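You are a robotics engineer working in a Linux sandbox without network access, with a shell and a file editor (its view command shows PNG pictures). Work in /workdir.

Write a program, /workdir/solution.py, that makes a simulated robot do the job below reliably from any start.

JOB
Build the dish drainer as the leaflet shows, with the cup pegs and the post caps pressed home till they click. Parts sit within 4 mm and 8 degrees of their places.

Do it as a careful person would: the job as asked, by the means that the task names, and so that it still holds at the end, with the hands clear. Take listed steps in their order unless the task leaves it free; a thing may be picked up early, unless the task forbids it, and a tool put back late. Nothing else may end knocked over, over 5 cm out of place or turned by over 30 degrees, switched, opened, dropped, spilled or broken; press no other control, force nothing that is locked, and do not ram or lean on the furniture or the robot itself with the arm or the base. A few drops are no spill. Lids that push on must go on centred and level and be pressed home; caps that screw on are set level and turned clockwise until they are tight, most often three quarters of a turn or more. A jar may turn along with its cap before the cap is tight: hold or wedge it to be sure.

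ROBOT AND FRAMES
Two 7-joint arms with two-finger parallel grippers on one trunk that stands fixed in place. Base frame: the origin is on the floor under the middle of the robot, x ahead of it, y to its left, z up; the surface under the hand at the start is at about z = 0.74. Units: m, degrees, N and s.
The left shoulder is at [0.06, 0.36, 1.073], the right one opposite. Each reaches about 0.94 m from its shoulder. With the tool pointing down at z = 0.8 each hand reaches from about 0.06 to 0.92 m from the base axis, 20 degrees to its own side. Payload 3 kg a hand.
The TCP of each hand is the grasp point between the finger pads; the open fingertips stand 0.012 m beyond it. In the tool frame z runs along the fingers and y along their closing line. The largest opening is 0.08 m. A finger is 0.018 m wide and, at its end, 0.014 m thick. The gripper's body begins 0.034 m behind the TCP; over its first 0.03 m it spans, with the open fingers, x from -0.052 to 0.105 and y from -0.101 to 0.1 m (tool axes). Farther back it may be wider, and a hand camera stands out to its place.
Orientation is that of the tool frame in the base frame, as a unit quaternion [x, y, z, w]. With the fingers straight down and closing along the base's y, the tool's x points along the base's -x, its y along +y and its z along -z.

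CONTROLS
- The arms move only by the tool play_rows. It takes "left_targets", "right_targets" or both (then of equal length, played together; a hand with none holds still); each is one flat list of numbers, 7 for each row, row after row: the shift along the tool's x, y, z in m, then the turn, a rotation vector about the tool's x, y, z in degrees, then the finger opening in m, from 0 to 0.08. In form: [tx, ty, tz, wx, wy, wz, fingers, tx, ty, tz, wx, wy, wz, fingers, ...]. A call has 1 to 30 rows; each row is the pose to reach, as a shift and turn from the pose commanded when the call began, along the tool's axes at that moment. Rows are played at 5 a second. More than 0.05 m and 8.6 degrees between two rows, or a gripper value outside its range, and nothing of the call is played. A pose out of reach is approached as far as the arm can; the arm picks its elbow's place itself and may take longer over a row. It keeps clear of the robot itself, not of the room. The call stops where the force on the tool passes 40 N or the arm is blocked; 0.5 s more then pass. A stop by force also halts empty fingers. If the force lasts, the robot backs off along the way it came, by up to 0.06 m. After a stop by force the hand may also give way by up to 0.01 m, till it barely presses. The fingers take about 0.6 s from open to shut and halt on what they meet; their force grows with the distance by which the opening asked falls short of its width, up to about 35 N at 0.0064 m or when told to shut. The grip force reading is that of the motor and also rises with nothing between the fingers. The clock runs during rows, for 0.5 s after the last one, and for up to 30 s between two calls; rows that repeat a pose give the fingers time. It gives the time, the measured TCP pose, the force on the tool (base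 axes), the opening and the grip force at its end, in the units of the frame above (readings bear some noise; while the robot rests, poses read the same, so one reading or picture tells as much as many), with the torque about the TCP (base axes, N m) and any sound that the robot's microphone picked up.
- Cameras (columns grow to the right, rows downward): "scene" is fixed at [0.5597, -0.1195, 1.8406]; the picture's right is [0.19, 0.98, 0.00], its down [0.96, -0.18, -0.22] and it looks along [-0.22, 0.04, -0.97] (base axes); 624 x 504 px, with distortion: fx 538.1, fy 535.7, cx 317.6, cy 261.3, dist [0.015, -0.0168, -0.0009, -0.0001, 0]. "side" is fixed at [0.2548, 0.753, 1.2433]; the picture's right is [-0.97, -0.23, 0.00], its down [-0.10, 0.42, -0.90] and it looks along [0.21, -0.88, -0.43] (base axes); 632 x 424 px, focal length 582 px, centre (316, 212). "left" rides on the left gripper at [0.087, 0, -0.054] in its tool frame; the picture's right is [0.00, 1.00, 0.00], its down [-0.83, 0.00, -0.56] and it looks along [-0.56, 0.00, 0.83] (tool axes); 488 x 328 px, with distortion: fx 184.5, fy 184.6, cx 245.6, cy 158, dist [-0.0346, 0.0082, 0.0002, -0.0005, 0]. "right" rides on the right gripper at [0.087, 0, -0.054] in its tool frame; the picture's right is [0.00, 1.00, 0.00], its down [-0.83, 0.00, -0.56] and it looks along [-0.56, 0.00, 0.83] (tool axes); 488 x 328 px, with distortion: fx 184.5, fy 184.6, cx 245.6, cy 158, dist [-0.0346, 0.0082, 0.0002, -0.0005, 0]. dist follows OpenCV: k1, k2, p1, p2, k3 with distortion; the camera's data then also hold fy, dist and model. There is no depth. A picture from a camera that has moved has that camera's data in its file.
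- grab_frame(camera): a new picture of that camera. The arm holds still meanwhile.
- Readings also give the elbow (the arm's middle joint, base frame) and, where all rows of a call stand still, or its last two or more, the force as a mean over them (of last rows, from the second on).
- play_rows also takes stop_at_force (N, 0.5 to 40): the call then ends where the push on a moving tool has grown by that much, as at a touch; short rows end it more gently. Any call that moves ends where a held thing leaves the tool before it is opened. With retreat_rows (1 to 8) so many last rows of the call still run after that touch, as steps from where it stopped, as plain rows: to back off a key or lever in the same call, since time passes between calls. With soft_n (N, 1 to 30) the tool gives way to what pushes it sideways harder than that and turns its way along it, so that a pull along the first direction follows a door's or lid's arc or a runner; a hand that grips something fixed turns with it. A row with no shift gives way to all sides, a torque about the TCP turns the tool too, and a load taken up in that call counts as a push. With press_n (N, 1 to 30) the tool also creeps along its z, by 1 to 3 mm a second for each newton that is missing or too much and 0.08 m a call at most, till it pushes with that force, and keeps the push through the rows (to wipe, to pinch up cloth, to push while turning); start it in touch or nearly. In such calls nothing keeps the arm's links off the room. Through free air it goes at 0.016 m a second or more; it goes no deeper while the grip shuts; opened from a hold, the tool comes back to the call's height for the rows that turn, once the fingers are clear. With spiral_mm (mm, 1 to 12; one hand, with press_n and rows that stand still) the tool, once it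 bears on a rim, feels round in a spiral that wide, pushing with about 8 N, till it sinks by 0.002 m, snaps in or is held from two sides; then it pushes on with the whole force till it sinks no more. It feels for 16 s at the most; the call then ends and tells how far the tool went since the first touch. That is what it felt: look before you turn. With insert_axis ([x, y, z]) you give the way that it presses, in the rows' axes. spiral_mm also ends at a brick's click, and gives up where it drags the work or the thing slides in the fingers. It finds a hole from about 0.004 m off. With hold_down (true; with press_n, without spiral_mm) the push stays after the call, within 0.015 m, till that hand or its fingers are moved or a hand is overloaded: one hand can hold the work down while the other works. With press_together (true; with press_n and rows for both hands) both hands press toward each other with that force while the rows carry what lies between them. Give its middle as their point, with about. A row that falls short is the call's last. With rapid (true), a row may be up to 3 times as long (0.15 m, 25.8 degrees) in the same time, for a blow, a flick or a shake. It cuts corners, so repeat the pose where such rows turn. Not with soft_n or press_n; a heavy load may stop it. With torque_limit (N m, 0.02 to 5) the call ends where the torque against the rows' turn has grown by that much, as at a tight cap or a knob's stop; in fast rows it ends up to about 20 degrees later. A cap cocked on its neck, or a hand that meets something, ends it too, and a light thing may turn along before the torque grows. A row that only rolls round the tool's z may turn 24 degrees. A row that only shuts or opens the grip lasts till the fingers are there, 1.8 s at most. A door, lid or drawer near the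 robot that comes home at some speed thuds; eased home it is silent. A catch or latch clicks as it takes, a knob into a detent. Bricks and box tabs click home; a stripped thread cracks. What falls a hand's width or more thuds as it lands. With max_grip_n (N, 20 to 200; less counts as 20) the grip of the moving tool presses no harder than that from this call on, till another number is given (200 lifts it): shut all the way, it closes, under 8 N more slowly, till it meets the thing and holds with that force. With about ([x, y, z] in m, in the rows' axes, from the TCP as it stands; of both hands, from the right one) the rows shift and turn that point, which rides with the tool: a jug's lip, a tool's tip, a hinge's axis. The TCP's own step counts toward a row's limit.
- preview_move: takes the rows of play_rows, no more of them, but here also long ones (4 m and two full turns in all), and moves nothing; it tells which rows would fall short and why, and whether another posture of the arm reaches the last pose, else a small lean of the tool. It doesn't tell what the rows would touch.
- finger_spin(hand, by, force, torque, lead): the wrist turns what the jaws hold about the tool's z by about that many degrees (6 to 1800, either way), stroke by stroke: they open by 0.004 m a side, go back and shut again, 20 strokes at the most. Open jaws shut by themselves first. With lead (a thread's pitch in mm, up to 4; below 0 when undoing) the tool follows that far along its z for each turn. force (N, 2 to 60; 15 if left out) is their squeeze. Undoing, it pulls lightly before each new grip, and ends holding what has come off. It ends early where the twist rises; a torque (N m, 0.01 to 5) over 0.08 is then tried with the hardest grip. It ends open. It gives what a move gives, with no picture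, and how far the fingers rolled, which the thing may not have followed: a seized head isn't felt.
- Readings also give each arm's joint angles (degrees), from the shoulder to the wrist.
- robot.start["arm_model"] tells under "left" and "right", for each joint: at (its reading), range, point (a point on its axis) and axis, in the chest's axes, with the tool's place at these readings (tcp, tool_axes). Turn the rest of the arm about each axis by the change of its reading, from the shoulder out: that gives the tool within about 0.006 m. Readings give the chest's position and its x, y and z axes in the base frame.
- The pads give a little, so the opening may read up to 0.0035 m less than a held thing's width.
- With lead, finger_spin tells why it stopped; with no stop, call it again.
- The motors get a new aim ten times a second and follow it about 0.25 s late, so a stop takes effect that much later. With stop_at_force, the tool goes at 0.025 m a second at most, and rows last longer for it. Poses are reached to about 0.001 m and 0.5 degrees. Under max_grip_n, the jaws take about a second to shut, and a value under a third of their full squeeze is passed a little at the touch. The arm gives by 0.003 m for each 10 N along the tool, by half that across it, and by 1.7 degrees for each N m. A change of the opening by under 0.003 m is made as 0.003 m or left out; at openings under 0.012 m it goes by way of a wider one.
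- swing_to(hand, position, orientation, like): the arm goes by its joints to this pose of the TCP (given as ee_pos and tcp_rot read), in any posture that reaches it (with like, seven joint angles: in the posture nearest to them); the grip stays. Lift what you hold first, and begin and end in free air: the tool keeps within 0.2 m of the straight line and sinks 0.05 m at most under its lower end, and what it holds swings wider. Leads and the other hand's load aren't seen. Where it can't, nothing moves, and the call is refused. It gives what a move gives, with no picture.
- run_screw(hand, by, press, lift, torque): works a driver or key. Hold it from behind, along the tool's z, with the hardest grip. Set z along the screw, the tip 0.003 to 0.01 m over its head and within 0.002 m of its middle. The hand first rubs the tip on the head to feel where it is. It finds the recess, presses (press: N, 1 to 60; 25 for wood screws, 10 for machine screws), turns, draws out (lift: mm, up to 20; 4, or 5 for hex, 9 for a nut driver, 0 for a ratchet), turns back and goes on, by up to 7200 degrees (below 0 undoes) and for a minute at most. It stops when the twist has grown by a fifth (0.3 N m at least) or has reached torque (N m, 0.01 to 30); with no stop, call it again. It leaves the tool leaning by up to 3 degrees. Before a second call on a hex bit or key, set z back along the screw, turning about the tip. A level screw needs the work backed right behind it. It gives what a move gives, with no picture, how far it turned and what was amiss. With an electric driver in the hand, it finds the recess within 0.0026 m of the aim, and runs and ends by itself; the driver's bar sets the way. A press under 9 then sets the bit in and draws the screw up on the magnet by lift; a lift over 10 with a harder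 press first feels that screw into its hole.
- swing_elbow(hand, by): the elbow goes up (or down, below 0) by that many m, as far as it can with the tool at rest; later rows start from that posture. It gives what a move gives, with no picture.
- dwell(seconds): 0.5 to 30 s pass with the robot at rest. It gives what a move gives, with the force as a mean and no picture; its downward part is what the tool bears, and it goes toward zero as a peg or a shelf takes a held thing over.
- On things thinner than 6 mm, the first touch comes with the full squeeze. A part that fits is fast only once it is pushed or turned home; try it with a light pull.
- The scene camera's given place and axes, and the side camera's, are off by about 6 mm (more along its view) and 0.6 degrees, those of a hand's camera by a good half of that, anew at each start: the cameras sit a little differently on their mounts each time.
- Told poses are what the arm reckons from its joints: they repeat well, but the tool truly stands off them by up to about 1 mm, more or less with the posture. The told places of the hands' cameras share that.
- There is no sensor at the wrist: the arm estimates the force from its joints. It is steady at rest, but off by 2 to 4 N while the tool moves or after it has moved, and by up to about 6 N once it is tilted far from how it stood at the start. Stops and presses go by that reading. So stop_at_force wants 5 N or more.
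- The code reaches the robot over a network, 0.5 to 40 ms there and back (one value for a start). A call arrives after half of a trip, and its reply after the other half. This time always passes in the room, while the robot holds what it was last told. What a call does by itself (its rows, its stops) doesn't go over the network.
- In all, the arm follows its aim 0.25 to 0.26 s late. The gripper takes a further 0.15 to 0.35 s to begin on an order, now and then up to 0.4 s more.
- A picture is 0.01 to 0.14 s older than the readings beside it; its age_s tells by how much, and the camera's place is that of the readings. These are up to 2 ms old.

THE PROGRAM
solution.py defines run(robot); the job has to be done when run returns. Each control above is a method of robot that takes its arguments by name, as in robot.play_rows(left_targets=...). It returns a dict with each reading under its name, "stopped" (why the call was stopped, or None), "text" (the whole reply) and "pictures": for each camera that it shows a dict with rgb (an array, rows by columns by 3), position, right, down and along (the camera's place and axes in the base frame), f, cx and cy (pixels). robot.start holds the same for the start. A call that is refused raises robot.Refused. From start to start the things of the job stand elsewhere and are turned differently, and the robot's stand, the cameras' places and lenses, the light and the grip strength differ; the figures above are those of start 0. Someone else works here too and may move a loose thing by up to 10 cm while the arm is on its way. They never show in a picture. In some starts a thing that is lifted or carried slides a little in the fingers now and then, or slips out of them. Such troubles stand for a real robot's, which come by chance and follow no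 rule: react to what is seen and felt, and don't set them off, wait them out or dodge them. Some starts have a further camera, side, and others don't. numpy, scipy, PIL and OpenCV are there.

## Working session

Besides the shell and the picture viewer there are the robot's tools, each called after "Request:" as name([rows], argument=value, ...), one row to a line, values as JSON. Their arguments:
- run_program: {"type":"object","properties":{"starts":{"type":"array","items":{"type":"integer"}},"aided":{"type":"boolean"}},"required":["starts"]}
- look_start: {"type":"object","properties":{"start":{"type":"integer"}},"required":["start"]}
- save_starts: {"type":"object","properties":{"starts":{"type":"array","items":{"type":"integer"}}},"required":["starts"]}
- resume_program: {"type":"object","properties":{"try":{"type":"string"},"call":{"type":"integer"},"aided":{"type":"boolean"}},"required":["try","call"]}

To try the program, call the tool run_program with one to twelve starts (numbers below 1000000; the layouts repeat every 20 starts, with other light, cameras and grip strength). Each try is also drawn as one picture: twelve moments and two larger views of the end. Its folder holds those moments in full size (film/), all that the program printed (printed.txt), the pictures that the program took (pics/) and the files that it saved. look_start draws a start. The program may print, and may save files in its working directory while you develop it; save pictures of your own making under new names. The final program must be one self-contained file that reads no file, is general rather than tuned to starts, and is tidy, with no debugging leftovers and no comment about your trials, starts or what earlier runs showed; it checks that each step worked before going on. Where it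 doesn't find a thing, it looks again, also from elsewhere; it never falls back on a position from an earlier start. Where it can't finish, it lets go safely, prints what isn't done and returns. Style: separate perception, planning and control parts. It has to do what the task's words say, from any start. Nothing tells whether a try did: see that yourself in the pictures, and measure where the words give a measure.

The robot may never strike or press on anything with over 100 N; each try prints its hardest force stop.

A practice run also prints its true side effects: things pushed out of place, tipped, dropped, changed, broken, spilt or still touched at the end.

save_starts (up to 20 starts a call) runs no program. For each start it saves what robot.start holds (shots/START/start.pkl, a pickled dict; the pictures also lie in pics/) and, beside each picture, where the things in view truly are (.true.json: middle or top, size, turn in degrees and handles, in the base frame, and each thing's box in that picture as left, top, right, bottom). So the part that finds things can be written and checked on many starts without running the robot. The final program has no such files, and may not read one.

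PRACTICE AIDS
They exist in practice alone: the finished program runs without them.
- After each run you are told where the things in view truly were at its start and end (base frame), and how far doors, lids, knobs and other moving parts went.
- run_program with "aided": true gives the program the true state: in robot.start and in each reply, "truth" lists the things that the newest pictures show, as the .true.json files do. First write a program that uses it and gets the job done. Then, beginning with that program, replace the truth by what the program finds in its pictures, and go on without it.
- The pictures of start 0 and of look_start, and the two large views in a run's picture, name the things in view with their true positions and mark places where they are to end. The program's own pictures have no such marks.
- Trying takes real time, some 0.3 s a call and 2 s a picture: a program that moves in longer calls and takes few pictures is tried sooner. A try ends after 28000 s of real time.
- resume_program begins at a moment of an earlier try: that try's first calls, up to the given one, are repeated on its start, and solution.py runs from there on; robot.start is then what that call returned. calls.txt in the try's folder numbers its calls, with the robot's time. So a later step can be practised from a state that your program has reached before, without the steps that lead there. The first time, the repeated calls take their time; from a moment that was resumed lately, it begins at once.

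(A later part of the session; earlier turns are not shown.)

```bash
cd /workdir; cat > truth.py <<'E'
import json,glob,pickle,numpy as np
def things(i):
    out=[]
    for f in glob.glob(f'/workdir/shots/{i}/pics/*.true.json'):
        for t in json.load(open(f))['things']:
            if not any(o['name']==t['name'] and o['centre']==t['centre'] for o in out): out.append(t)
    return out
if __name__=='__main__':
  for i in range(20):
    s=pickle.load(open(f'shots/{i}/start.pkl','rb'))
    print('==',i,list(s['pictures']),'L',s['left_ee_pos'],'R',s['right_ee_pos'],'cam',s['pictures']['scene']['position'],s['pictures']['scene']['f'],s['chest position'])
    T=things(i)
    for n in sorted(set(t['name'] for t in T)):
        print('  ',n,' '.join(f"({t['centre'][0]:.3f},{t['centre'][1]:.3f},{t['yaw']:.0f})" for t in sorted(T,key=lambda t:t['centre'][1]) if t['name']==n), [t['foot_top_z'] for t in T if t['name']==n][0])
E
python3 truth.py
```

```text
== 0 ['scene', 'right', 'left', 'side'] L [0.6149, 0.2923, 1.0459] R [0.5749, -0.1878, 0.9966] cam [ 0.5597 -0.1195  1.8406] 538.1 [-0.0001, -0.0001, 1.0731]
   corner post (0.536,0.131,-90) (0.536,0.177,-90) (0.536,0.223,-90) (0.536,0.269,-90) [0.744, 0.874]
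   cup peg (0.466,0.223,-90) (0.466,0.269,-90) [0.744, 0.84]
   cutlery pot (0.418,-0.504,91) (0.367,-0.387,-129) [0.74, 0.84]
   drainer base (0.497,-0.105,-91) [0.74, 0.77]
   plate hoop (0.516,-0.489,-90) (0.516,-0.443,-90) (0.516,-0.397,-90) (0.516,-0.351,-90) [0.744, 0.838]
   post cap (0.371,0.180,-102) [0.74, 0.758]
   side rail (0.293,-0.209,-87) (0.338,-0.111,-91) [0.74, 0.754]
== 1 ['scene', 'right', 'left', 'side'] L [0.4801, 0.0701, 0.98] R [0.599, -0.3227, 1.0437] cam [ 0.3479 -0.2861  1.8359] 615.2 [0.0, -0.0002, 1.0729]
   corner post (0.536,-0.019,-90) (0.536,0.027,-90) (0.536,0.073,-90) (0.536,0.119,-90) [0.744, 0.874]
   cup peg (0.466,0.073,-90) (0.466,0.119,-90) [0.744, 0.84]
   cutlery pot (0.314,-0.611,3) (0.402,-0.552,-57) [0.74, 0.84]
   drainer base (0.498,-0.256,-96) [0.74, 0.77]
   plate hoop (0.516,-0.639,-90) (0.516,-0.593,-90) (0.516,-0.547,-90) (0.516,-0.501,-90) [0.744, 0.838]
   post cap (0.357,0.069,150) [0.74, 0.758]
   side rail (0.353,-0.260,-90) (0.301,-0.244,-85) [0.74, 0.754]
== 2 ['scene', 'right', 'left', 'side'] L [0.4743, 0.2255, 0.981] R [0.4734, -0.2047, 1.0352] cam [ 0.2281 -0.1421  1.8623] 550.4 [-0.0002, -0.0001, 1.073]
   corner post (0.536,0.081,-90) (0.536,0.127,-90) (0.536,0.173,-90) (0.536,0.219,-90) [0.744, 0.874]
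   cup peg (0.466,0.173,-90) (0.466,0.219,-90) [0.744, 0.84]
   cutlery pot (0.648,-0.465,160) (0.379,-0.404,0) [0.74, 0.84]
   drainer base (0.500,-0.155,-85) [0.74, 0.77]
   plate hoop (0.516,-0.539,-90) (0.516,-0.493,-90) (0.516,-0.447,-90) (0.516,-0.401,-90) [0.744, 0.838]
   post cap (0.369,0.093,-127) [0.74, 0.758]
   side rail (0.290,-0.201,-95) (0.355,-0.139,-89) [0.74, 0.754]
== 3 ['scene', 'right', 'left', 'side'] L [0.4837, 0.2648, 1.0685] R [0.5905, -0.1228, 0.9976] cam [ 0.5576 -0.0481  2.2238] 692.5 [-0.0001, -0.0, 1.0731]
   corner post (0.586,0.181,-90) (0.586,0.227,-90) (0.586,0.273,-90) (0.586,0.319,-90) [0.744, 0.874]
   cup peg (0.516,0.273,-90) (0.516,0.319,-90) [0.744, 0.84]
   cutlery pot (0.408,-0.451,-4) (0.418,-0.371,-70) [0.74, 0.84]
   drainer base (0.535,-0.078,-92) [0.74, 0.77]
   plate hoop (0.566,-0.439,-90) (0.566,-0.393,-90) (0.566,-0.347,-90) (0.566,-0.301,-90) [0.744, 0.838]
   post cap (0.441,0.169,51) [0.74, 0.758]
   side rail (0.331,-0.141,-89) (0.390,-0.053,-94) [0.74, 0.754]
== 4 ['scene', 'right', 'left', 'side'] L [0.5275, 0.2765, 0.9774] R [0.4953, -0.1885, 0.9787] cam [ 0.7647 -0.0793  1.77  ] 538.4 [-0.0003, -0.0001, 1.0729]
   corner post (0.536,0.081,-90) (0.536,0.127,-90) (0.536,0.173,-90) (0.536,0.219,-90) [0.744, 0.874]
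   cup peg (0.466,0.173,-90) (0.466,0.219,-90) [0.744, 0.84]
   cutlery pot (0.320,-0.498,68) (0.354,-0.404,86) [0.74, 0.84]
   drainer base (0.514,-0.183,-91) [0.74, 0.77]
   plate hoop (0.516,-0.539,-90) (0.516,-0.493,-90) (0.516,-0.447,-90) (0.516,-0.401,-90) [0.744, 0.838]
   post cap (0.408,0.106,-18) [0.74, 0.758]
   side rail (0.295,-0.224,-91) (0.341,-0.115,-89) [0.74, 0.754]
== 5 ['scene', 'right', 'left', 'side'] L [0.4742, 0.1999, 1.0829] R [0.5573, -0.1397, 1.0046] cam [ 0.5498 -0.0497  1.7937] 546.5 [0.0, 0.0002, 1.0731]
   corner post (0.536,0.081,-90) (0.536,0.127,-90) (0.536,0.173,-90) (0.536,0.219,-90) [0.744, 0.874]
   cup peg (0.466,0.173,-90) (0.466,0.219,-90) [0.744, 0.84]
   cutlery pot (0.315,-0.531,174) (0.301,-0.445,20) [0.74, 0.84]
   drainer base (0.495,-0.157,-89) [0.74, 0.77]
   plate hoop (0.516,-0.539,-90) (0.516,-0.493,-90) (0.516,-0.447,-90) (0.516,-0.401,-90) [0.744, 0.838]
   post cap (0.392,0.255,79) [0.74, 0.758]
   side rail (0.358,-0.129,-88) (0.299,-0.054,-86) [0.74, 0.754]
== 6 ['scene', 'right', 'left', 'side'] L [0.5708, 0.3736, 1.043] R [0.6809, -0.1328, 0.9836] cam [0.1702 0.1513 1.8983] 601.2 [-0.0001, 0.0, 1.0731]
   corner post (0.536,0.131,-90) (0.536,0.177,-90) (0.536,0.223,-90) (0.536,0.269,-90) [0.744, 0.874]
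   cup peg (0.466,0.223,-90) (0.466,0.269,-90) [0.744, 0.84]
   cutlery pot (0.353,-0.523,-119) (0.309,-0.422,168) [0.74, 0.84]
   drainer base (0.487,-0.127,-92) [0.74, 0.77]
   plate hoop (0.516,-0.489,-90) (0.516,-0.443,-90) (0.516,-0.397,-90) (0.516,-0.351,-90) [0.744, 0.838]
   post cap (0.362,0.304,38) [0.74, 0.758]
   side rail (0.285,-0.133,-86) (0.347,-0.086,-88) [0.74, 0.754]
== 7 ['scene', 'right', 'left', 'side'] L [0.4362, 0.3105, 1.0404] R [0.5145, -0.115, 1.0758] cam [ 0.4417 -0.041   2.1835] 670.4 [0.0002, -0.0001, 1.073]
   corner post (0.536,0.131,-90) (0.536,0.177,-90) (0.536,0.223,-90) (0.536,0.269,-90) [0.744, 0.874]
   cup peg (0.466,0.223,-90) (0.466,0.269,-90) [0.744, 0.84]
   cutlery pot (0.355,-0.490,128) (0.403,-0.408,-88) [0.74, 0.84]
   drainer base (0.497,-0.096,-85) [0.74, 0.77]
   plate hoop (0.516,-0.489,-90) (0.516,-0.443,-90) (0.516,-0.397,-90) (0.516,-0.351,-90) [0.744, 0.838]
   post cap (0.362,0.132,-160) [0.74, 0.758]
   side rail (0.353,-0.110,-90) (0.311,-0.085,-92) [0.74, 0.754]
== 8 ['scene', 'right', 'left', 'side'] L [0.4189, 0.3599, 1.0158] R [0.6869, -0.0225, 0.9933] cam [0.3502 0.2131 1.8528] 545.7 [-0.0001, -0.0002, 1.073]
   corner post (0.636,0.181,-90) (0.636,0.227,-90) (0.636,0.273,-90) (0.636,0.319,-90) [0.744, 0.874]
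   cup peg (0.566,0.273,-90) (0.566,0.319,-90) [0.744, 0.84]
   cutlery pot (0.387,-0.466,61) (0.459,-0.339,56) [0.74, 0.84]
   drainer base (0.598,-0.052,-95) [0.74, 0.77]
   plate hoop (0.616,-0.439,-90) (0.616,-0.393,-90) (0.616,-0.347,-90) (0.616,-0.301,-90) [0.744, 0.838]
   post cap (0.735,0.219,127) [0.74, 0.758]
   side rail (0.381,-0.108,-92) (0.432,-0.003,-92) [0.74, 0.754]
== 9 ['scene', 'right', 'left', 'side'] L [0.5294, 0.1042, 1.022] R [0.5212, -0.2847, 1.0284] cam [ 0.7152 -0.3378  1.7838] 515.8 [0.0002, 0.0001, 1.0729]
   corner post (0.586,0.031,-90) (0.586,0.077,-90) (0.586,0.123,-90) (0.586,0.169,-90) [0.744, 0.874]
   cup peg (0.516,0.123,-90) (0.516,0.169,-90) [0.744, 0.84]
   cutlery pot (0.456,-0.523,112) (0.350,-0.485,-176) [0.74, 0.84]
   drainer base (0.527,-0.247,-92) [0.74, 0.77]
   plate hoop (0.566,-0.589,-90) (0.566,-0.543,-90) (0.566,-0.497,-90) (0.566,-0.451,-90) [0.744, 0.838]
   post cap (0.411,0.166,157) [0.74, 0.758]
   side rail (0.392,-0.240,88) (0.339,-0.159,-94) [0.74, 0.754]
== 10 ['scene', 'right', 'left', 'side'] L [0.6076, 0.2508, 1.0654] R [0.4882, -0.2417, 1.0092] cam [-0.0702 -0.2934  2.1228] 692.5 [-0.0002, -0.0001, 1.073]
   corner post (0.586,0.081,-90) (0.586,0.127,-90) (0.586,0.173,-90) (0.586,0.219,-90) [0.744, 0.874]
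   cup peg (0.516,0.173,-90) (0.516,0.219,-90) [0.744, 0.84]
   cutlery pot (0.363,-0.568,151) (0.393,-0.445,-44) [0.74, 0.84]
   drainer base (0.551,-0.160,-86) [0.74, 0.77]
   plate hoop (0.566,-0.539,-90) (0.566,-0.493,-90) (0.566,-0.447,-90) (0.566,-0.401,-90) [0.744, 0.838]
   post cap (0.317,-0.097,142) [0.74, 0.758]
   side rail (0.365,-0.169,-90) (0.403,-0.160,-90) [0.74, 0.754]
== 11 ['scene', 'right', 'left', 'side'] L [0.5733, 0.1931, 1.0136] R [0.5116, -0.3009, 1.0438] cam [ 0.0747 -0.1873  2.1855] 692.5 [-0.0001, -0.0001, 1.073]
   corner post (0.586,0.031,-90) (0.586,0.077,-90) (0.586,0.123,-90) (0.586,0.169,-90) [0.744, 0.874]
   cup peg (0.516,0.123,-90) (0.516,0.169,-90) [0.744, 0.84]
   cutlery pot (0.354,-0.598,170) (0.426,-0.461,171) [0.74, 0.84]
   drainer base (0.537,-0.199,-89) [0.74, 0.77]
   plate hoop (0.566,-0.589,-90) (0.566,-0.543,-90) (0.566,-0.497,-90) (0.566,-0.451,-90) [0.744, 0.838]
   post cap (0.420,0.028,-106) [0.74, 0.758]
   side rail (0.399,-0.228,-89) (0.354,-0.197,-90) [0.74, 0.754]
== 12 ['scene', 'right', 'left', 'side'] L [0.5631, 0.2477, 1.0781] R [0.6474, -0.2126, 1.069] cam [0.1633 0.0338 1.808 ] 473.5 [0.0001, 0.0, 1.073]
   corner post (0.536,0.081,-90) (0.536,0.127,-90) (0.536,0.173,-90) (0.536,0.219,-90) [0.744, 0.874]
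   cup peg (0.466,0.173,-90) (0.466,0.219,-90) [0.744, 0.84]
   cutlery pot (0.347,-0.542,-2) (0.322,-0.437,-18) [0.74, 0.84]
   drainer base (0.508,-0.158,-95) [0.74, 0.77]
   plate hoop (0.516,-0.539,-90) (0.516,-0.493,-90) (0.516,-0.447,-90) (0.516,-0.401,-90) [0.744, 0.838]
   post cap (0.578,0.086,-18) [0.74, 0.758]
   side rail (0.354,-0.202,-91) (0.290,-0.153,-89) [0.74, 0.754]
== 13 ['scene', 'right', 'left', 'side'] L [0.51, 0.3791, 1.0767] R [0.601, -0.1596, 1.0168] cam [0.0839 0.0528 1.8633] 566.7 [-0.0002, -0.0001, 1.0729]
   corner post (0.536,0.131,-90) (0.536,0.177,-90) (0.536,0.223,-90) (0.536,0.269,-90) [0.744, 0.874]
   cup peg (0.466,0.223,-90) (0.466,0.269,-90) [0.744, 0.84]
   cutlery pot (0.308,-0.425,-136) (0.397,-0.406,-74) [0.74, 0.84]
   drainer base (0.479,-0.129,-91) [0.74, 0.77]
   plate hoop (0.516,-0.489,-90) (0.516,-0.443,-90) (0.516,-0.397,-90) (0.516,-0.351,-90) [0.744, 0.838]
   post cap (0.552,0.345,115) [0.74, 0.758]
   side rail (0.346,-0.129,-89) (0.284,-0.087,-90) [0.74, 0.754]
== 14 ['scene', 'right', 'left', 'side'] L [0.5929, 0.1305, 1.0722] R [0.4608, -0.3426, 0.9786] cam [ 0.0297 -0.3038  2.1976] 660.9 [0.0001, 0.0001, 1.0731]
   corner post (0.536,-0.019,-90) (0.536,0.027,-90) (0.536,0.073,-90) (0.536,0.119,-90) [0.744, 0.874]
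   cup peg (0.466,0.073,-90) (0.466,0.119,-90) [0.744, 0.84]
   cutlery pot (0.318,-0.597,-79) (0.358,-0.518,-96) [0.74, 0.84]
   drainer base (0.488,-0.271,-90) [0.74, 0.77]
   plate hoop (0.516,-0.639,-90) (0.516,-0.593,-90) (0.516,-0.547,-90) (0.516,-0.501,-90) [0.744, 0.838]
   post cap (0.394,-0.016,43) [0.74, 0.758]
   side rail (0.352,-0.293,-91) (0.287,-0.223,-91) [0.74, 0.754]
== 15 ['scene', 'right', 'left', 'side'] L [0.6301, 0.2468, 1.019] R [0.537, -0.2059, 0.9919] cam [ 0.4502 -0.0578  2.2005] 684.0 [0.0001, 0.0001, 1.073]
   corner post (0.536,0.031,-90) (0.536,0.077,-90) (0.536,0.123,-90) (0.536,0.169,-90) [0.744, 0.874]
   cup peg (0.466,0.123,-90) (0.466,0.169,-90) [0.744, 0.84]
   cutlery pot (0.386,-0.542,146) (0.385,-0.446,-57) [0.74, 0.84]
   drainer base (0.506,-0.190,-93) [0.74, 0.77]
   plate hoop (0.516,-0.589,-90) (0.516,-0.543,-90) (0.516,-0.497,-90) (0.516,-0.451,-90) [0.744, 0.838]
   post cap (0.315,0.100,25) [0.74, 0.758]
   side rail (0.287,-0.223,-85) (0.348,-0.210,-87) [0.74, 0.754]
== 16 ['scene', 'right', 'left', 'side'] L [0.468, 0.2136, 0.9921] R [0.5071, -0.1835, 1.0647] cam [0.6726 0.0056 1.7839] 616.7 [0.0001, -0.0002, 1.0731]
   corner post (0.536,0.081,-90) (0.536,0.127,-90) (0.536,0.173,-90) (0.536,0.219,-90) [0.744, 0.874]
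   cup peg (0.466,0.173,-90) (0.466,0.219,-90) [0.744, 0.84]
   cutlery pot (0.350,-0.576,-21) (0.339,-0.421,-54) [0.74, 0.84]
   drainer base (0.509,-0.175,-91) [0.74, 0.77]
   plate hoop (0.516,-0.539,-90) (0.516,-0.493,-90) (0.516,-0.447,-90) (0.516,-0.401,-90) [0.744, 0.838]
   post cap (0.344,0.157,43) [0.74, 0.758]
   side rail (0.296,-0.178,-91) (0.357,-0.155,-87) [0.74, 0.754]
== 17 ['scene', 'right', 'left', 'side'] L [0.5054, 0.245, 1.0234] R [0.5127, -0.2711, 1.0166] cam [ 0.0303 -0.0691  1.7493] 599.1 [-0.0002, -0.0, 1.073]
   corner post (0.536,0.081,-90) (0.536,0.127,-90) (0.536,0.173,-90) (0.536,0.219,-90) [0.744, 0.874]
   cup peg (0.466,0.173,-90) (0.466,0.219,-90) [0.744, 0.84]
   cutlery pot (0.327,-0.497,52) (0.297,-0.395,91) [0.74, 0.84]
   drainer base (0.509,-0.161,-93) [0.74, 0.77]
   plate hoop (0.516,-0.539,-90) (0.516,-0.493,-90) (0.516,-0.447,-90) (0.516,-0.401,-90) [0.744, 0.838]
   post cap (0.365,0.136,32) [0.74, 0.758]
   side rail (0.359,-0.238,91) (0.292,-0.126,-87) [0.74, 0.754]
== 18 ['scene', 'right', 'left', 'side'] L [0.5132, 0.3349, 1.0479] R [0.5001, -0.1315, 1.0682] cam [ 0.2641 -0.2421  1.7719] 489.0 [-0.0, 0.0001, 1.0729]
   corner post (0.636,0.181,-90) (0.636,0.227,-90) (0.636,0.273,-90) (0.636,0.319,-90) [0.744, 0.874]
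   cup peg (0.566,0.273,-90) (0.566,0.319,-90) [0.744, 0.84]
   cutlery pot (0.440,-0.421,116) (0.404,-0.297,27) [0.74, 0.84]
   drainer base (0.611,-0.055,-90) [0.74, 0.77]
   plate hoop (0.616,-0.439,-90) (0.616,-0.393,-90) (0.616,-0.347,-90) (0.616,-0.301,-90) [0.744, 0.838]
   post cap (0.748,0.237,-161) [0.74, 0.758]
   side rail (0.386,-0.065,-92) (0.469,-0.012,-94) [0.74, 0.754]
== 19 ['scene', 'right', 'left', 'side'] L [0.6882, 0.1199, 1.0384] R [0.4461, -0.2967, 1.0418] cam [0.1036 0.048  2.1301] 692.5 [0.0, 0.0, 1.0731]
   corner post (0.536,-0.019,-90) (0.536,0.027,-90) (0.536,0.073,-90) (0.536,0.119,-90) [0.744, 0.874]
   cup peg (0.466,0.073,-90) (0.466,0.119,-90) [0.744, 0.84]
   cutlery pot (0.344,-0.598,-100) (0.699,-0.547,-134) [0.74, 0.84]
   drainer base (0.498,-0.243,-95) [0.74, 0.77]
   plate hoop (0.516,-0.639,-90) (0.516,-0.593,-90) (0.516,-0.547,-90) (0.516,-0.501,-90) [0.744, 0.838]
   post cap (0.356,0.177,-134) [0.74, 0.758]
   side rail (0.352,-0.273,-90) (0.302,-0.155,93) [0.74, 0.754]
```

```bash
cd /workdir; python3 -c "
import cv2,numpy as np
a=cv2.imread('shots/11/pics/000_scene.png')[0:160,120:370]
b=cv2.imread('shots/6/pics/000_scene.png')[120:380,120:490]
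cv2.imwrite('pics/a.png',np.vstack([cv2.resize(a,(1250,800),interpolation=cv2.INTER_CUBIC),cv2.resize(b,(1250,878),interpolation=cv2.INTER_CUBIC)]))
ims=[cv2.imread(f'shots/{i}/pics/000_side.png') for i in range(20)]
print([i.shape for i in ims])
ims=[cv2.resize(i,(632,424)) for i in ims]
cv2.imwrite('pics/b.png',np.vstack([np.hstack(ims[k:k+3]) for k in (0,3,6)]))
"
```

```text
[(424, 632, 3), (424, 632, 3), (424, 632, 3), (424, 632, 3), (424, 632, 3), (424, 632, 3), (424, 632, 3), (424, 632, 3), (424, 632, 3), (424, 632, 3), (424, 632, 3), (424, 632, 3), (424, 632, 3), (424, 632, 3), (424, 632, 3), (424, 632, 3), (424, 632, 3), (424, 632, 3), (424, 632, 3), (424, 632, 3)]
```

View /workdir/pics/a.png

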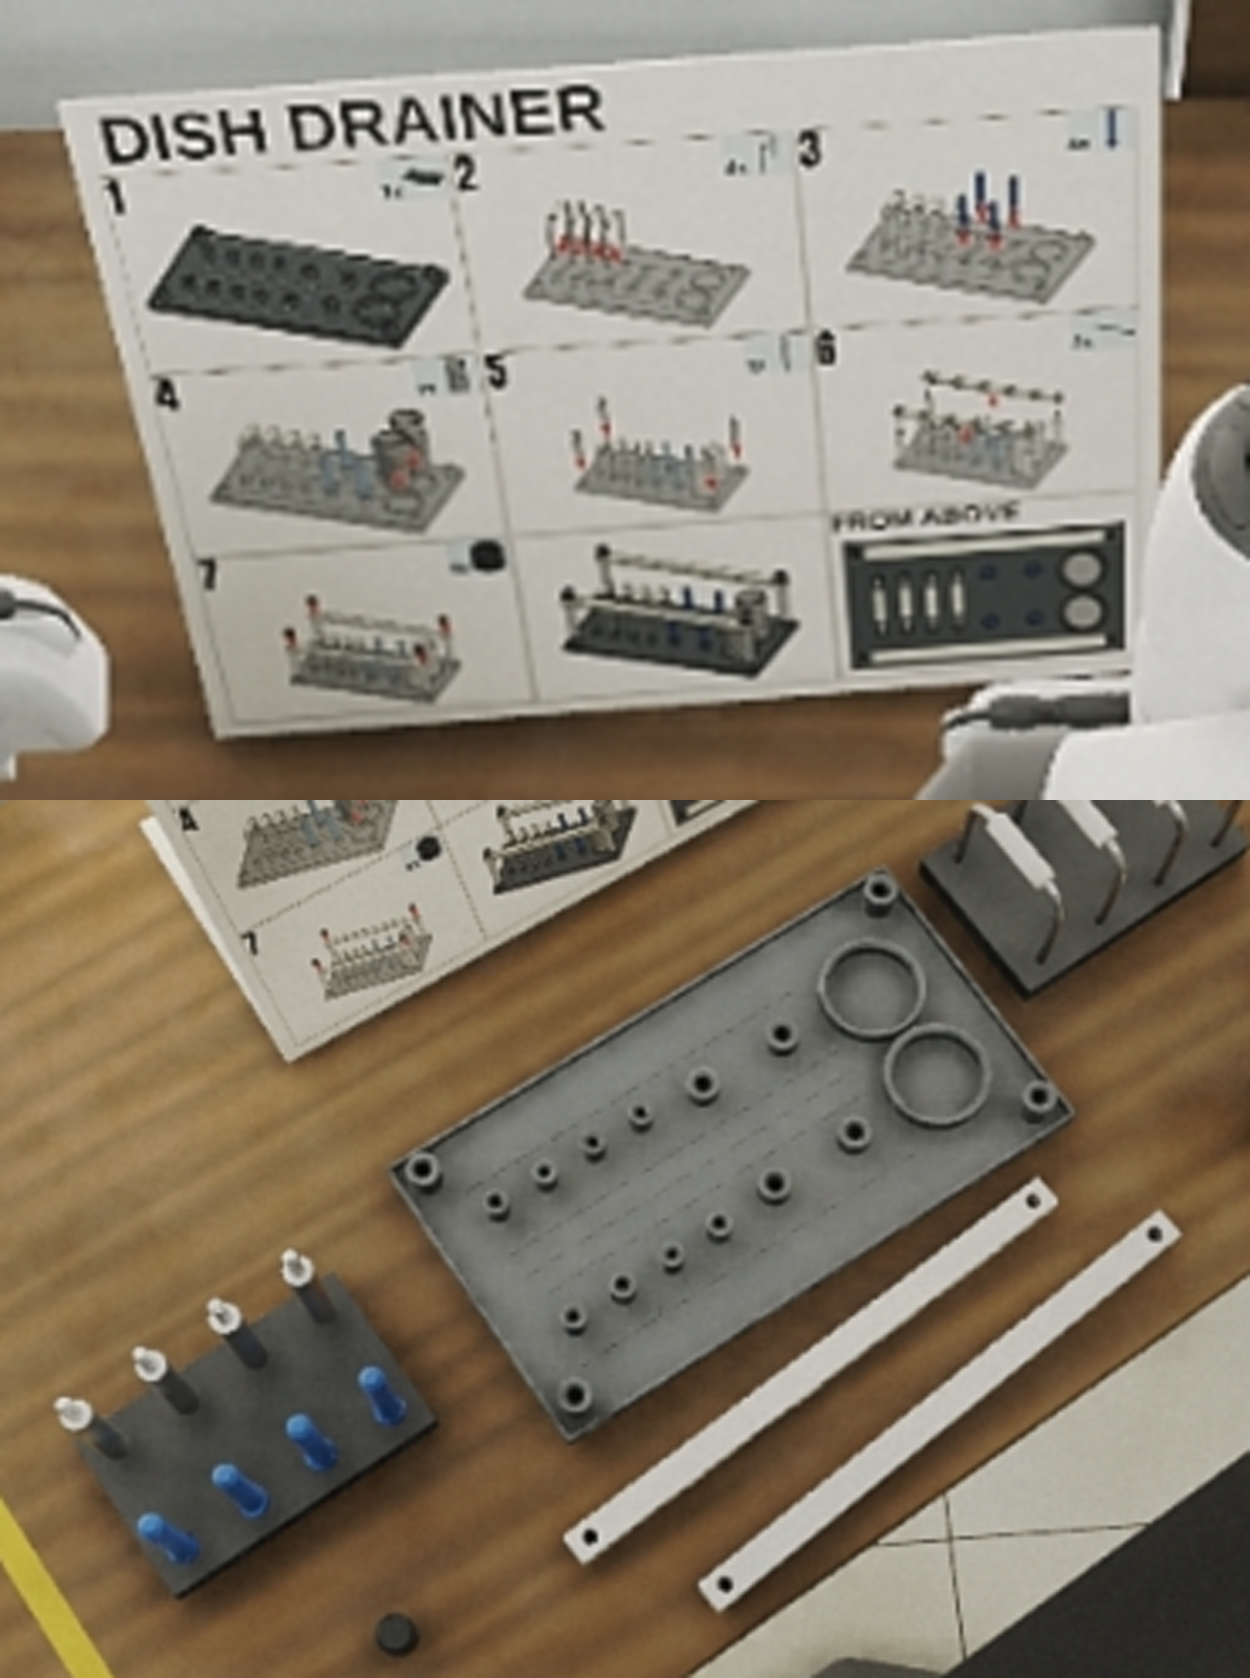

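View /workdir/pics/b.png

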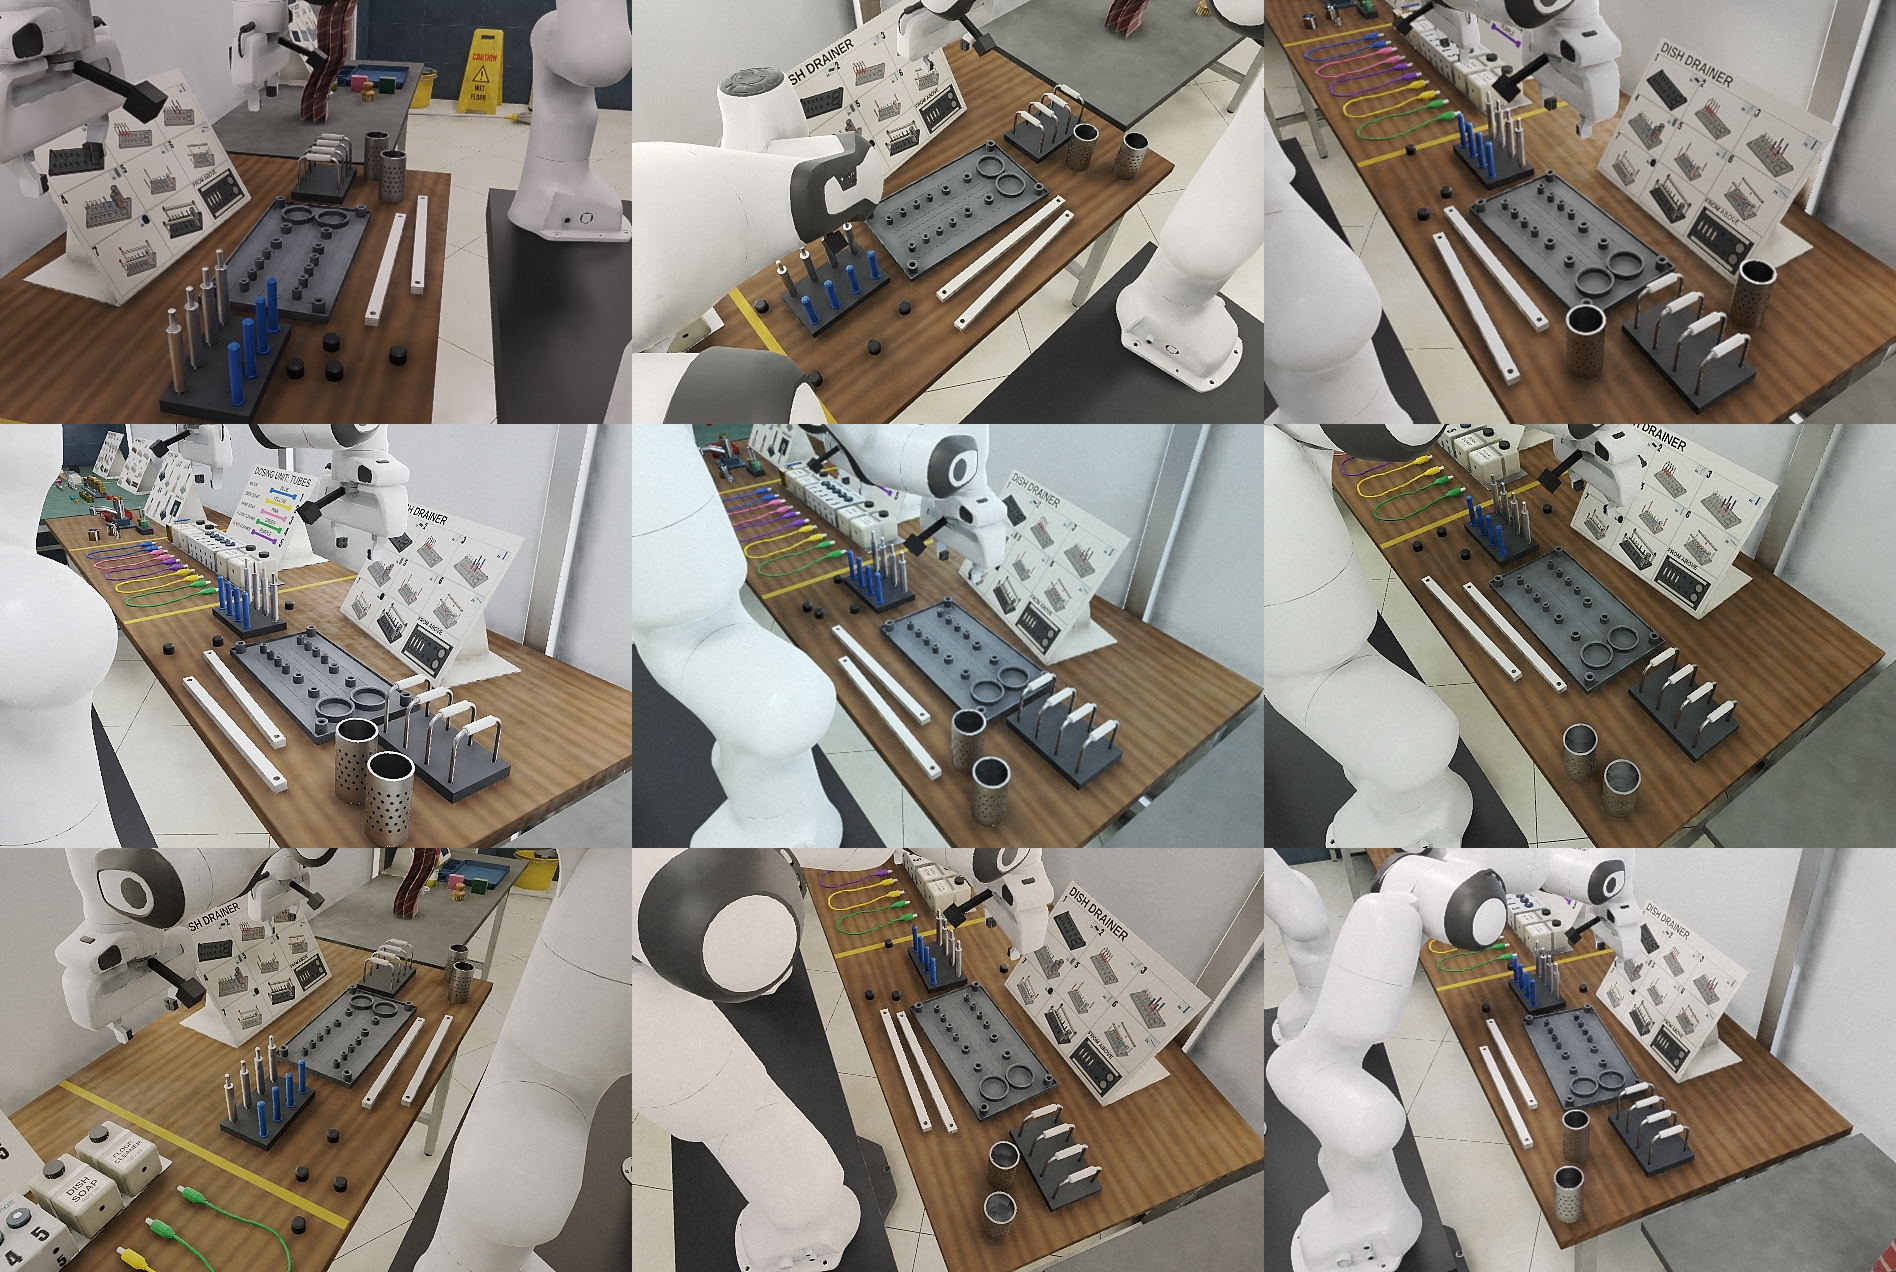

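```bash
mkdir -p /workdir/dev; cd /workdir; cat > dev/explib.py <<'E'
import numpy as np, cv2, pickle, time
from scipy.spatial.transform import Rotation as Rot
DOWN = Rot.from_quat([0,1,0,0]).as_matrix()
def down(yaw=0., pitch=0.):
    return Rot.from_euler('z',yaw,degrees=True).as_matrix() @ Rot.from_euler('y',pitch,degrees=True).as_matrix() @ DOWN
class Arm:
    def __init__(s, robot, side):
        s.r=robot; s.side=side; s.take(robot.start); s.open=0.08; s.cp=s.p.copy(); s.cR=s.R.copy()
    def take(s,r):
        s.last=r; s.p=np.array(r[s.side+'_ee_pos']); s.R=Rot.from_quat(r[s.side+'_tcp_rot']).as_matrix()
        s.f=np.array(r[s.side+'_contact_force']); s.w=r[s.side+'_gripper_width']; s.q=r[s.side+'_joint angles']
    def go(s,p=None,R=None,open=None,step=0.045,hold=0,**kw):
        p=s.cp if p is None else np.array(p,float); R=s.cR if R is None else R
        if open is not None: s.open=open
        while True:
            d=s.cR.T@(p-s.cp); w=Rot.from_matrix(s.cR.T@R).as_rotvec(degrees=True)
            n=max(1,int(np.ceil(max(np.linalg.norm(d)/step,np.linalg.norm(w)/8))))
            m=min(n,30-hold)
            rows=[]
            for k in list(range(1,m+1))+[m]*hold: rows+=[*(d*k/n),*(w*k/n),s.open]
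            r=s.r.play_rows(**{s.side+'_targets':[float(x) for x in rows]},**kw)
            s.take(r)
            if r['stopped']:
                s.cp=s.p.copy(); s.cR=s.R.copy(); return r
            s.cp=s.cp+s.cR@d*m/n; s.cR=s.cR@Rot.from_rotvec(w*m/n,degrees=True).as_matrix()
            if m==n: return r
    def snap(s,name,cam=None):
        r=s.r.grab_frame(camera=cam or s.side); s.take(r)
        pic=dict(r['pictures'][cam or s.side]); pic['tcp']=s.p; pic['R']=s.R; pic['w']=s.w
        pickle.dump(pic,open(name+'.pkl','wb')); return pic
E
cat dev/explib.py > solution.py; cat >> solution.py <<'E'
def run(robot):
    L=Arm(robot,'left'); R=Arm(robot,'right')
    t=time.time()
    r=R.go([0.5,-0.3,1.0],down()); print(r['text'], list(r['pictures']), time.time()-t)
    print(list(r.keys()))
    L.go([0.45,0.45,1.05],down())
    R.go([0.35,-0.55,1.05],down())
    R.snap('scene','scene')
    i=0
    for p,yaw,pit in [([0.55,-0.105,0.92],0,0),([0.55,-0.105,0.92],0,30),([0.5,0.0,0.82],0,0),([0.5,-0.1,0.82],0,0),([0.5,-0.2,0.82],0,0),([0.5,-0.105,0.87],0,0),([0.5,-0.105,0.87],90,0),([0.5,-0.105,0.87],-90,0),([0.5,-0.105,0.92],0,0),
        ([0.5,-0.40,0.92],0,0),([0.516,-0.397,0.87],0,0),([0.516,-0.351,0.87],-90,0),([0.39,-0.4,0.9],0,0),([0.32,-0.15,0.88],0,0),([0.32,-0.11,0.85],90,0),([0.5,-0.1,1.0],0,0),([0.62,-0.1,0.98],0,-30)]:
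        r=R.go(p,down(yaw,pit)); print(i,p,yaw,pit,R.p,np.round(Rot.from_matrix(R.cR.T@R.R).as_rotvec(degrees=True),2),R.f,R.q,r['stopped'],r['time'],time.time()-t)
        R.snap(f'r{i}'); i+=1
    R.go([0.4,-0.5,1.05],down())
    i=0
    for p,yaw,pit in [([0.5,0.2,0.97],0,0),([0.5,0.2,0.9],0,0),([0.466,0.177,0.86],0,0),([0.42,0.2,0.86],0,0),([0.371,0.18,0.86],0,0),([0.371,0.18,0.80],0,0)]:
        r=L.go(p,down(yaw,pit)); print(i,p,yaw,pit,L.p,np.round(Rot.from_matrix(L.cR.T@L.R).as_rotvec(degrees=True),2),L.f,L.q,r['stopped'],r['time'],time.time()-t)
        L.snap(f'l{i}'); i+=1
    L.go([0.371,0.18,1.0])
E
```

```text
(no output)
```

Request:
run_program(starts=[0])

```text
start 0: the program crashed; ended at 5 s after 4 calls; force stops 0; side effects: none; picture: runs/003_start0/film.png
truly, at the start (base frame, m): drainer base middle [0.497, -0.105, 0.755], turned -91.0 degrees; plate hoop middle [0.516, -0.351, 0.791], turned -90.0 degrees; corner post middle [0.536, 0.269, 0.809], turned -90.0 degrees; plate hoop middle [0.516, -0.397, 0.791], turned -90.0 degrees; corner post middle [0.536, 0.223, 0.809], turned -90.0 degrees; plate hoop middle [0.516, -0.443, 0.791], turned -90.0 degrees; corner post middle [0.536, 0.177, 0.809], turned -90.0 degrees; plate hoop middle [0.516, -0.489, 0.791], turned -90.0 degrees; corner post middle [0.536, 0.131, 0.809], turned -90.0 degrees; cutlery pot middle [0.367, -0.387, 0.79], turned -129.0 degrees; side rail middle [0.293, -0.209, 0.747], turned -87.0 degrees; cutlery pot middle [0.418, -0.504, 0.79], turned 91.0 degrees; side rail middle [0.338, -0.111, 0.747], turned -91.0 degrees; cup peg middle [0.466, 0.269, 0.792], turned -90.0 degrees; post cap middle [0.371, 0.18, 0.749], turned -102.0 degrees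; cup peg middle [0.466, 0.223, 0.792], turned -90.0 degrees
truly, at the end (base frame, m): drainer base middle [0.497, -0.105, 0.755], turned -91.0 degrees; plate hoop middle [0.516, -0.351, 0.791], turned -90.0 degrees; corner post middle [0.536, 0.269, 0.809], turned -90.0 degrees; plate hoop middle [0.516, -0.397, 0.791], turned -90.0 degrees; corner post middle [0.536, 0.223, 0.809], turned -90.0 degrees; plate hoop middle [0.516, -0.443, 0.791], turned -90.0 degrees; corner post middle [0.536, 0.177, 0.809], turned -90.0 degrees; plate hoop middle [0.516, -0.489, 0.791], turned -90.0 degrees; corner post middle [0.536, 0.131, 0.809], turned -90.0 degrees; cutlery pot middle [0.367, -0.387, 0.79], turned -129.0 degrees; side rail middle [0.293, -0.209, 0.747], turned -87.0 degrees; cutlery pot middle [0.418, -0.504, 0.79], turned 91.0 degrees; side rail middle [0.338, -0.111, 0.747], turned -91.0 degrees; cup peg middle [0.466, 0.269, 0.792], turned -90.0 degrees; post cap middle [0.371, 0.18, 0.749], turned -102.0 degrees; cup peg middle [0.466, 0.223, 0.792], turned -90.0 degrees
time: 1.1
left_ee_pos: [0.6148, 0.2922, 1.0455]
left_tcp_rot: [0.0, 1.0, 0.0, 0.0]
left_contact_force: [0.8, 0.8, -1.1]
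left_wrist_torque: [-0.17, -0.04, 0.0]
left_gripper_width: 0.0801
left_grip_force: 0.0
left_joint angles: [3.9, 3.3, 3.1, 118.3, -0.2, 58.4, 7.1]
left_elbow: [0.1601, 0.349, 1.384]
right_ee_pos: [0.4995, -0.3001, 0.9994]
right_tcp_rot: [0.0, 1.0, 0.002, 0.002]
right_contact_force: [1.6, 0.5, 0.2]
right_wrist_torque: [-0.08, 0.32, 0.13]
right_gripper_width: 0.0801
right_grip_force: 0.0
right_joint angles: [7.8, -12.4, -0.1, 144.0, 0.2, 48.2, 7.6]
right_elbow: [0.0729, -0.3579, 1.3992]
right joints allow a turn about the tool's z of: [110.0, -220.0]
chest position: [0.0001, 0.0001, 1.0731]
chest axes: [[1.0, 0.0, -0.0002], [0.0, 1.0, -0.0001], [0.0002, 0.0001, 1.0]] [] 0.33997297286987305
['stopped', 'text', 'time', 'left_ee_pos', 'left_tcp_rot', 'left_contact_force', 'left_wrist_torque', 'left_gripper_width', 'left_grip_force', 'left_joint angles', 'left_elbow', 'right_ee_pos', 'right_tcp_rot', 'right_contact_force', 'right_wrist_torque', 'right_gripper_width', 'right_grip_force', 'right_joint angles', 'right_elbow', "right joints allow a turn about the tool's z of", 'chest position', 'chest axes', 'pictures']
Traceback (most recent call last):
  File "solution.py", line 38, in run
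    R.snap('scene','scene')
    ~~~~~~^^^^^^^^^^^^^^^^^
  File "solution.py", line 28, in snap
    r=s.r.grab_frame(camera=cam or s.side); s.take(r)
                                            ~~~~~~^^^
  File "solution.py", line 10, in take
    s.last=r; s.p=np.array(r[s.side+'_ee_pos']); s.R=Rot.from_quat(r[s.side+'_tcp_rot']).as_matrix()
                           ~^^^^^^^^^^^^^^^^^^
KeyError: 'right_ee_pos'
```

```bash
cd /workdir; sed -i "s/r=s.r.grab_frame(camera=cam or s.side); s.take(r)/r=s.r.grab_frame(camera=cam or s.side)/" dev/explib.py solution.py; sed -i "s/    R.snap('scene','scene')/    R.snap('scene','scene'); print(robot.grab_frame(camera='right')['text'])/" solution.py
```

```text
(no output)
```

Request:
run_program(starts=[0])

```text
start 0: the program ran to its end; ended at 58 s after 53 calls; force stops 0; side effects: none; picture: runs/004_start0/film.png
truly, at the start (base frame, m): drainer base middle [0.497, -0.105, 0.755], turned -91.0 degrees; plate hoop middle [0.516, -0.351, 0.791], turned -90.0 degrees; corner post middle [0.536, 0.269, 0.809], turned -90.0 degrees; plate hoop middle [0.516, -0.397, 0.791], turned -90.0 degrees; corner post middle [0.536, 0.223, 0.809], turned -90.0 degrees; plate hoop middle [0.516, -0.443, 0.791], turned -90.0 degrees; corner post middle [0.536, 0.177, 0.809], turned -90.0 degrees; plate hoop middle [0.516, -0.489, 0.791], turned -90.0 degrees; corner post middle [0.536, 0.131, 0.809], turned -90.0 degrees; cutlery pot middle [0.367, -0.387, 0.79], turned -129.0 degrees; side rail middle [0.293, -0.209, 0.747], turned -87.0 degrees; cutlery pot middle [0.418, -0.504, 0.79], turned 91.0 degrees; side rail middle [0.338, -0.111, 0.747], turned -91.0 degrees; cup peg middle [0.466, 0.269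, 0.792], turned -90.0 degrees; post cap middle [0.371, 0.18, 0.749], turned -102.0 degrees; cup peg middle [0.466, 0.223, 0.792], turned -90.0 degrees
truly, at the end (base frame, m): drainer base middle [0.497, -0.105, 0.755], turned -91.0 degrees; plate hoop middle [0.516, -0.351, 0.791], turned -90.0 degrees; corner post middle [0.536, 0.269, 0.809], turned -90.0 degrees; plate hoop middle [0.516, -0.397, 0.791], turned -90.0 degrees; corner post middle [0.536, 0.223, 0.809], turned -90.0 degrees; plate hoop middle [0.516, -0.443, 0.791], turned -90.0 degrees; corner post middle [0.536, 0.177, 0.809], turned -90.0 degrees; plate hoop middle [0.516, -0.489, 0.791], turned -90.0 degrees; corner post middle [0.536, 0.131, 0.809], turned -90.0 degrees; cutlery pot middle [0.367, -0.387, 0.79], turned -129.0 degrees; side rail middle [0.293, -0.209, 0.747], turned -87.0 degrees; cutlery pot middle [0.418, -0.504, 0.79], turned 91.0 degrees; side rail middle [0.338, -0.111, 0.747], turned -91.0 degrees; cup peg middle [0.466, 0.269, 0.792], turned -90.0 degrees; post cap middle [0.371, 0.18, 0.749], turned -102.0 degrees; cup peg middle [0.466, 0.223, 0.792], turned -90.0 degrees
6 -0.1054  0.8698] [0.   0.   0.32] [ 0.1 -0.6  1. ] [31.8, 13.0, -1.7, 135.9, 0.7, 31.1, 119.9] None 25.0 9.298385620117188
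8 [0.5, -0.105, 0.92] 0 0 [ 0.5003 -0.1053  0.9195] [-0.11 -0.11  0.  ] [-0.6  0.7  0.5] [22.4, 6.7, 7.6, 135.3, -1.3, 38.0, 31.0] None 27.9 10.524302244186401
9 [0.5, -0.4, 0.92] 0 0 [ 0.4996 -0.4006  0.9197] [-0.11 -0.11  0.  ] [-0.2  0.7  0.5] [4.0, -3.3, -9.5, 148.1, -0.7, 35.1, -4.8] None 29.8 11.347420454025269
10 [0.516, -0.397, 0.87] 0 0 [ 0.5161 -0.3972  0.8704] [ 0.11 -0.11  0.11] [-0.6  0.6  0.5] [4.4, 6.4, -8.7, 145.7, 1.9, 27.9, -5.9] None 30.8 11.925113201141357
11 [0.516, -0.351, 0.87] -90 0 [ 0.516  -0.3514  0.87  ] [-0.08 -0.08  0.  ] [ 0.2 -0.9  0.2] [14.8, 6.4, -13.3, 146.1, 2.8, 27.7, 89.1] None 33.7 12.992110013961792
12 [0.39, -0.4, 0.9] 0 0 [ 0.3905 -0.4     0.8996] [-0.23  0.11  0.11] [ 0.2  0.6 -0.5] [15.0, -19.1, -26.0, 167.5, -15.9, 30.9, 4.1] None 36.7 14.013811588287354
13 [0.32, -0.15, 0.88] 0 0 [ 0.3192 -0.1508  0.8794] [0.11 0.   0.11] [-0.9 -1.3  0.2] [38.2, -13.2, 0.8, 168.1, 0.2, 25.1, 38.9] None 38.4 14.860913515090942
14 [0.32, -0.11, 0.85] 90 0 [ 0.3202 -0.1104  0.8492] [-0.    0.16  0.  ] [ 0.  -0.8  0. ] [49.5, -2.4, -5.9, 163.3, -1.1, 19.2, -45.3] None 41.4 15.81642460823059
15 [0.5, -0.1, 1.0] 0 0 [ 0.5006 -0.1004  0.9994] [-0.   -0.23  0.23] [-1.8 -0.1  1. ] [37.5, -1.1, -7.0, 131.2, -0.3, 49.8, 31.0] None 44.5 16.845121145248413
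16 [0.62, -0.1, 0.98] 0 -30 [ 0.6198 -0.0995  0.9798] [ 0.11  0.09 -0.03] [ 1.5 -2.1 -1.4] [43.3, 11.2, -19.5, 128.3, -32.2, 16.3, 54.2] None 45.8 17.6095449924469
0 [0.5, 0.2, 0.97] 0 0 [0.4999 0.2011 0.9698] [0. 0. 0.] [ 0.3  0.1 -0.5] [7.9, -5.4, 12.0, 141.2, 1.6, 44.1, 18.6] None 51.0 19.038860321044922
1 [0.5, 0.2, 0.9] 0 0 [0.4998 0.2001 0.8999] [0.   0.   0.11] [ 1.1  1.2 -0.6] [7.8, 3.5, 12.1, 143.4, -1.4, 33.1, 21.0] None 52.7 19.955628156661987
2 [0.466, 0.177, 0.86] 0 0 [0.4666 0.1768 0.8596] [ 0.   -0.11  0.  ] [ 1.2 -0.2 -0.8] [10.4, 6.7, 13.3, 147.9, -3.8, 25.5, 27.0] None 53.6 20.494556188583374
3 [0.42, 0.2, 0.86] 0 0 [0.4196 0.1999 0.8602] [ 0.11 -0.23  0.  ] [ 1.1  2.2 -1.1] [10.0, -0.3, 14.0, 157.6, 0.2, 22.5, 23.7] None 54.5 20.99382972717285
4 [0.371, 0.18, 0.86] 0 0 [0.3712 0.18   0.8602] [ 0.   -0.23  0.  ] [ 1.1  1.  -0.8] [13.7, -5.2, 17.4, 163.7, 4.0, 21.2, 27.3] None 55.5 21.492011785507202
5 [0.371, 0.18, 0.8] 0 0 [0.3707 0.18   0.8002] [0.   0.   0.11] [0.2 1.1 0.7] [13.9, 8.9, 13.0, 162.0, -12.4, 9.5, 38.9] None 56.5 22.016054391860962
```

```bash
cd /workdir; ls runs/004_start0 runs/004_start0/*/ | head -100; cat > dev/mont.py <<'E'
import sys,pickle,cv2,numpy as np
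def load(f):
    if f.endswith('.pkl'): return pickle.load(open(f,'rb'))['rgb'][:,:,::-1].copy()
    return cv2.imread(f)
def mont(ims,cols,sc,out,labels=None):
    ims=[cv2.resize(i,None,fx=sc,fy=sc,interpolation=cv2.INTER_CUBIC) for i in ims]
    h=max(i.shape[0] for i in ims); w=max(i.shape[1] for i in ims)
    rows=(len(ims)+cols-1)//cols
    M=np.zeros((rows*h,cols*w,3),np.uint8)
    for k,i in enumerate(ims):
        if i.ndim==2: i=cv2.cvtColor(i,cv2.COLOR_GRAY2BGR)
        if labels: cv2.putText(i,str(labels[k]),(3,14),0,0.5,(0,255,255),1)
        M[k//cols*h:k//cols*h+i.shape[0],k%cols*w:k%cols*w+i.shape[1]]=i
    cv2.imwrite(out,M)
if __name__=='__main__':
    mont([load(f) for f in sys.argv[3:]],int(sys.argv[1]),float(sys.argv[2]),'/workdir/pics/a.png',[f.split('/')[-1] for f in sys.argv[3:]])
E
D=runs/004_start0; python3 dev/mont.py 2 2 $D/r1.pkl $D/r2.pkl $D/r4.pkl $D/r5.pkl $D/r7.pkl $D/r16.pkl
```

```text
runs/004_start0:
calls.txt
film
film.png
l0.pkl
l1.pkl
l2.pkl
l3.pkl
l4.pkl
l5.pkl
pics
printed.txt
r0.pkl
r1.pkl
r10.pkl
r11.pkl
r12.pkl
r13.pkl
r14.pkl
r15.pkl
r16.pkl
r2.pkl
r3.pkl
r4.pkl
r5.pkl
r6.pkl
r7.pkl
r8.pkl
r9.pkl
scene.pkl
solution.py

runs/004_start0/film/:
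00_0s.png
01_6s.png
02_6s.png
03_12s.png
04_20s.png
05_25s.png
06_31s.png
07_37s.png
08_44s.png
09_51s.png
10_57s.png
11_58s.png

runs/004_start0/pics/:
000_left.json
000_left.png
000_right.json
000_right.png
000_scene.json
000_scene.png
000_side.json
000_side.png
005_scene.json
005_scene.png
006_right.json
006_right.png
008_right.json
008_right.png
011_right.json
011_right.png
013_right.json
013_right.png
015_right.json
015_right.png
017_right.json
017_right.png
019_right.json
019_right.png
022_right.json
022_right.png
025_right.json
025_right.png
027_right.json
027_right.png
029_right.json
029_right.png
032_right.json
032_right.png
034_right.json
034_right.png
037_right.json
037_right.png
039_right.json
039_right.png
041_right.json
041_right.png
044_right.json
044_right.png
046_right.json
046_right.png
050_left.json
050_left.png
052_left.json
052_left.png
054_left.json
054_left.png
056_left.json
```

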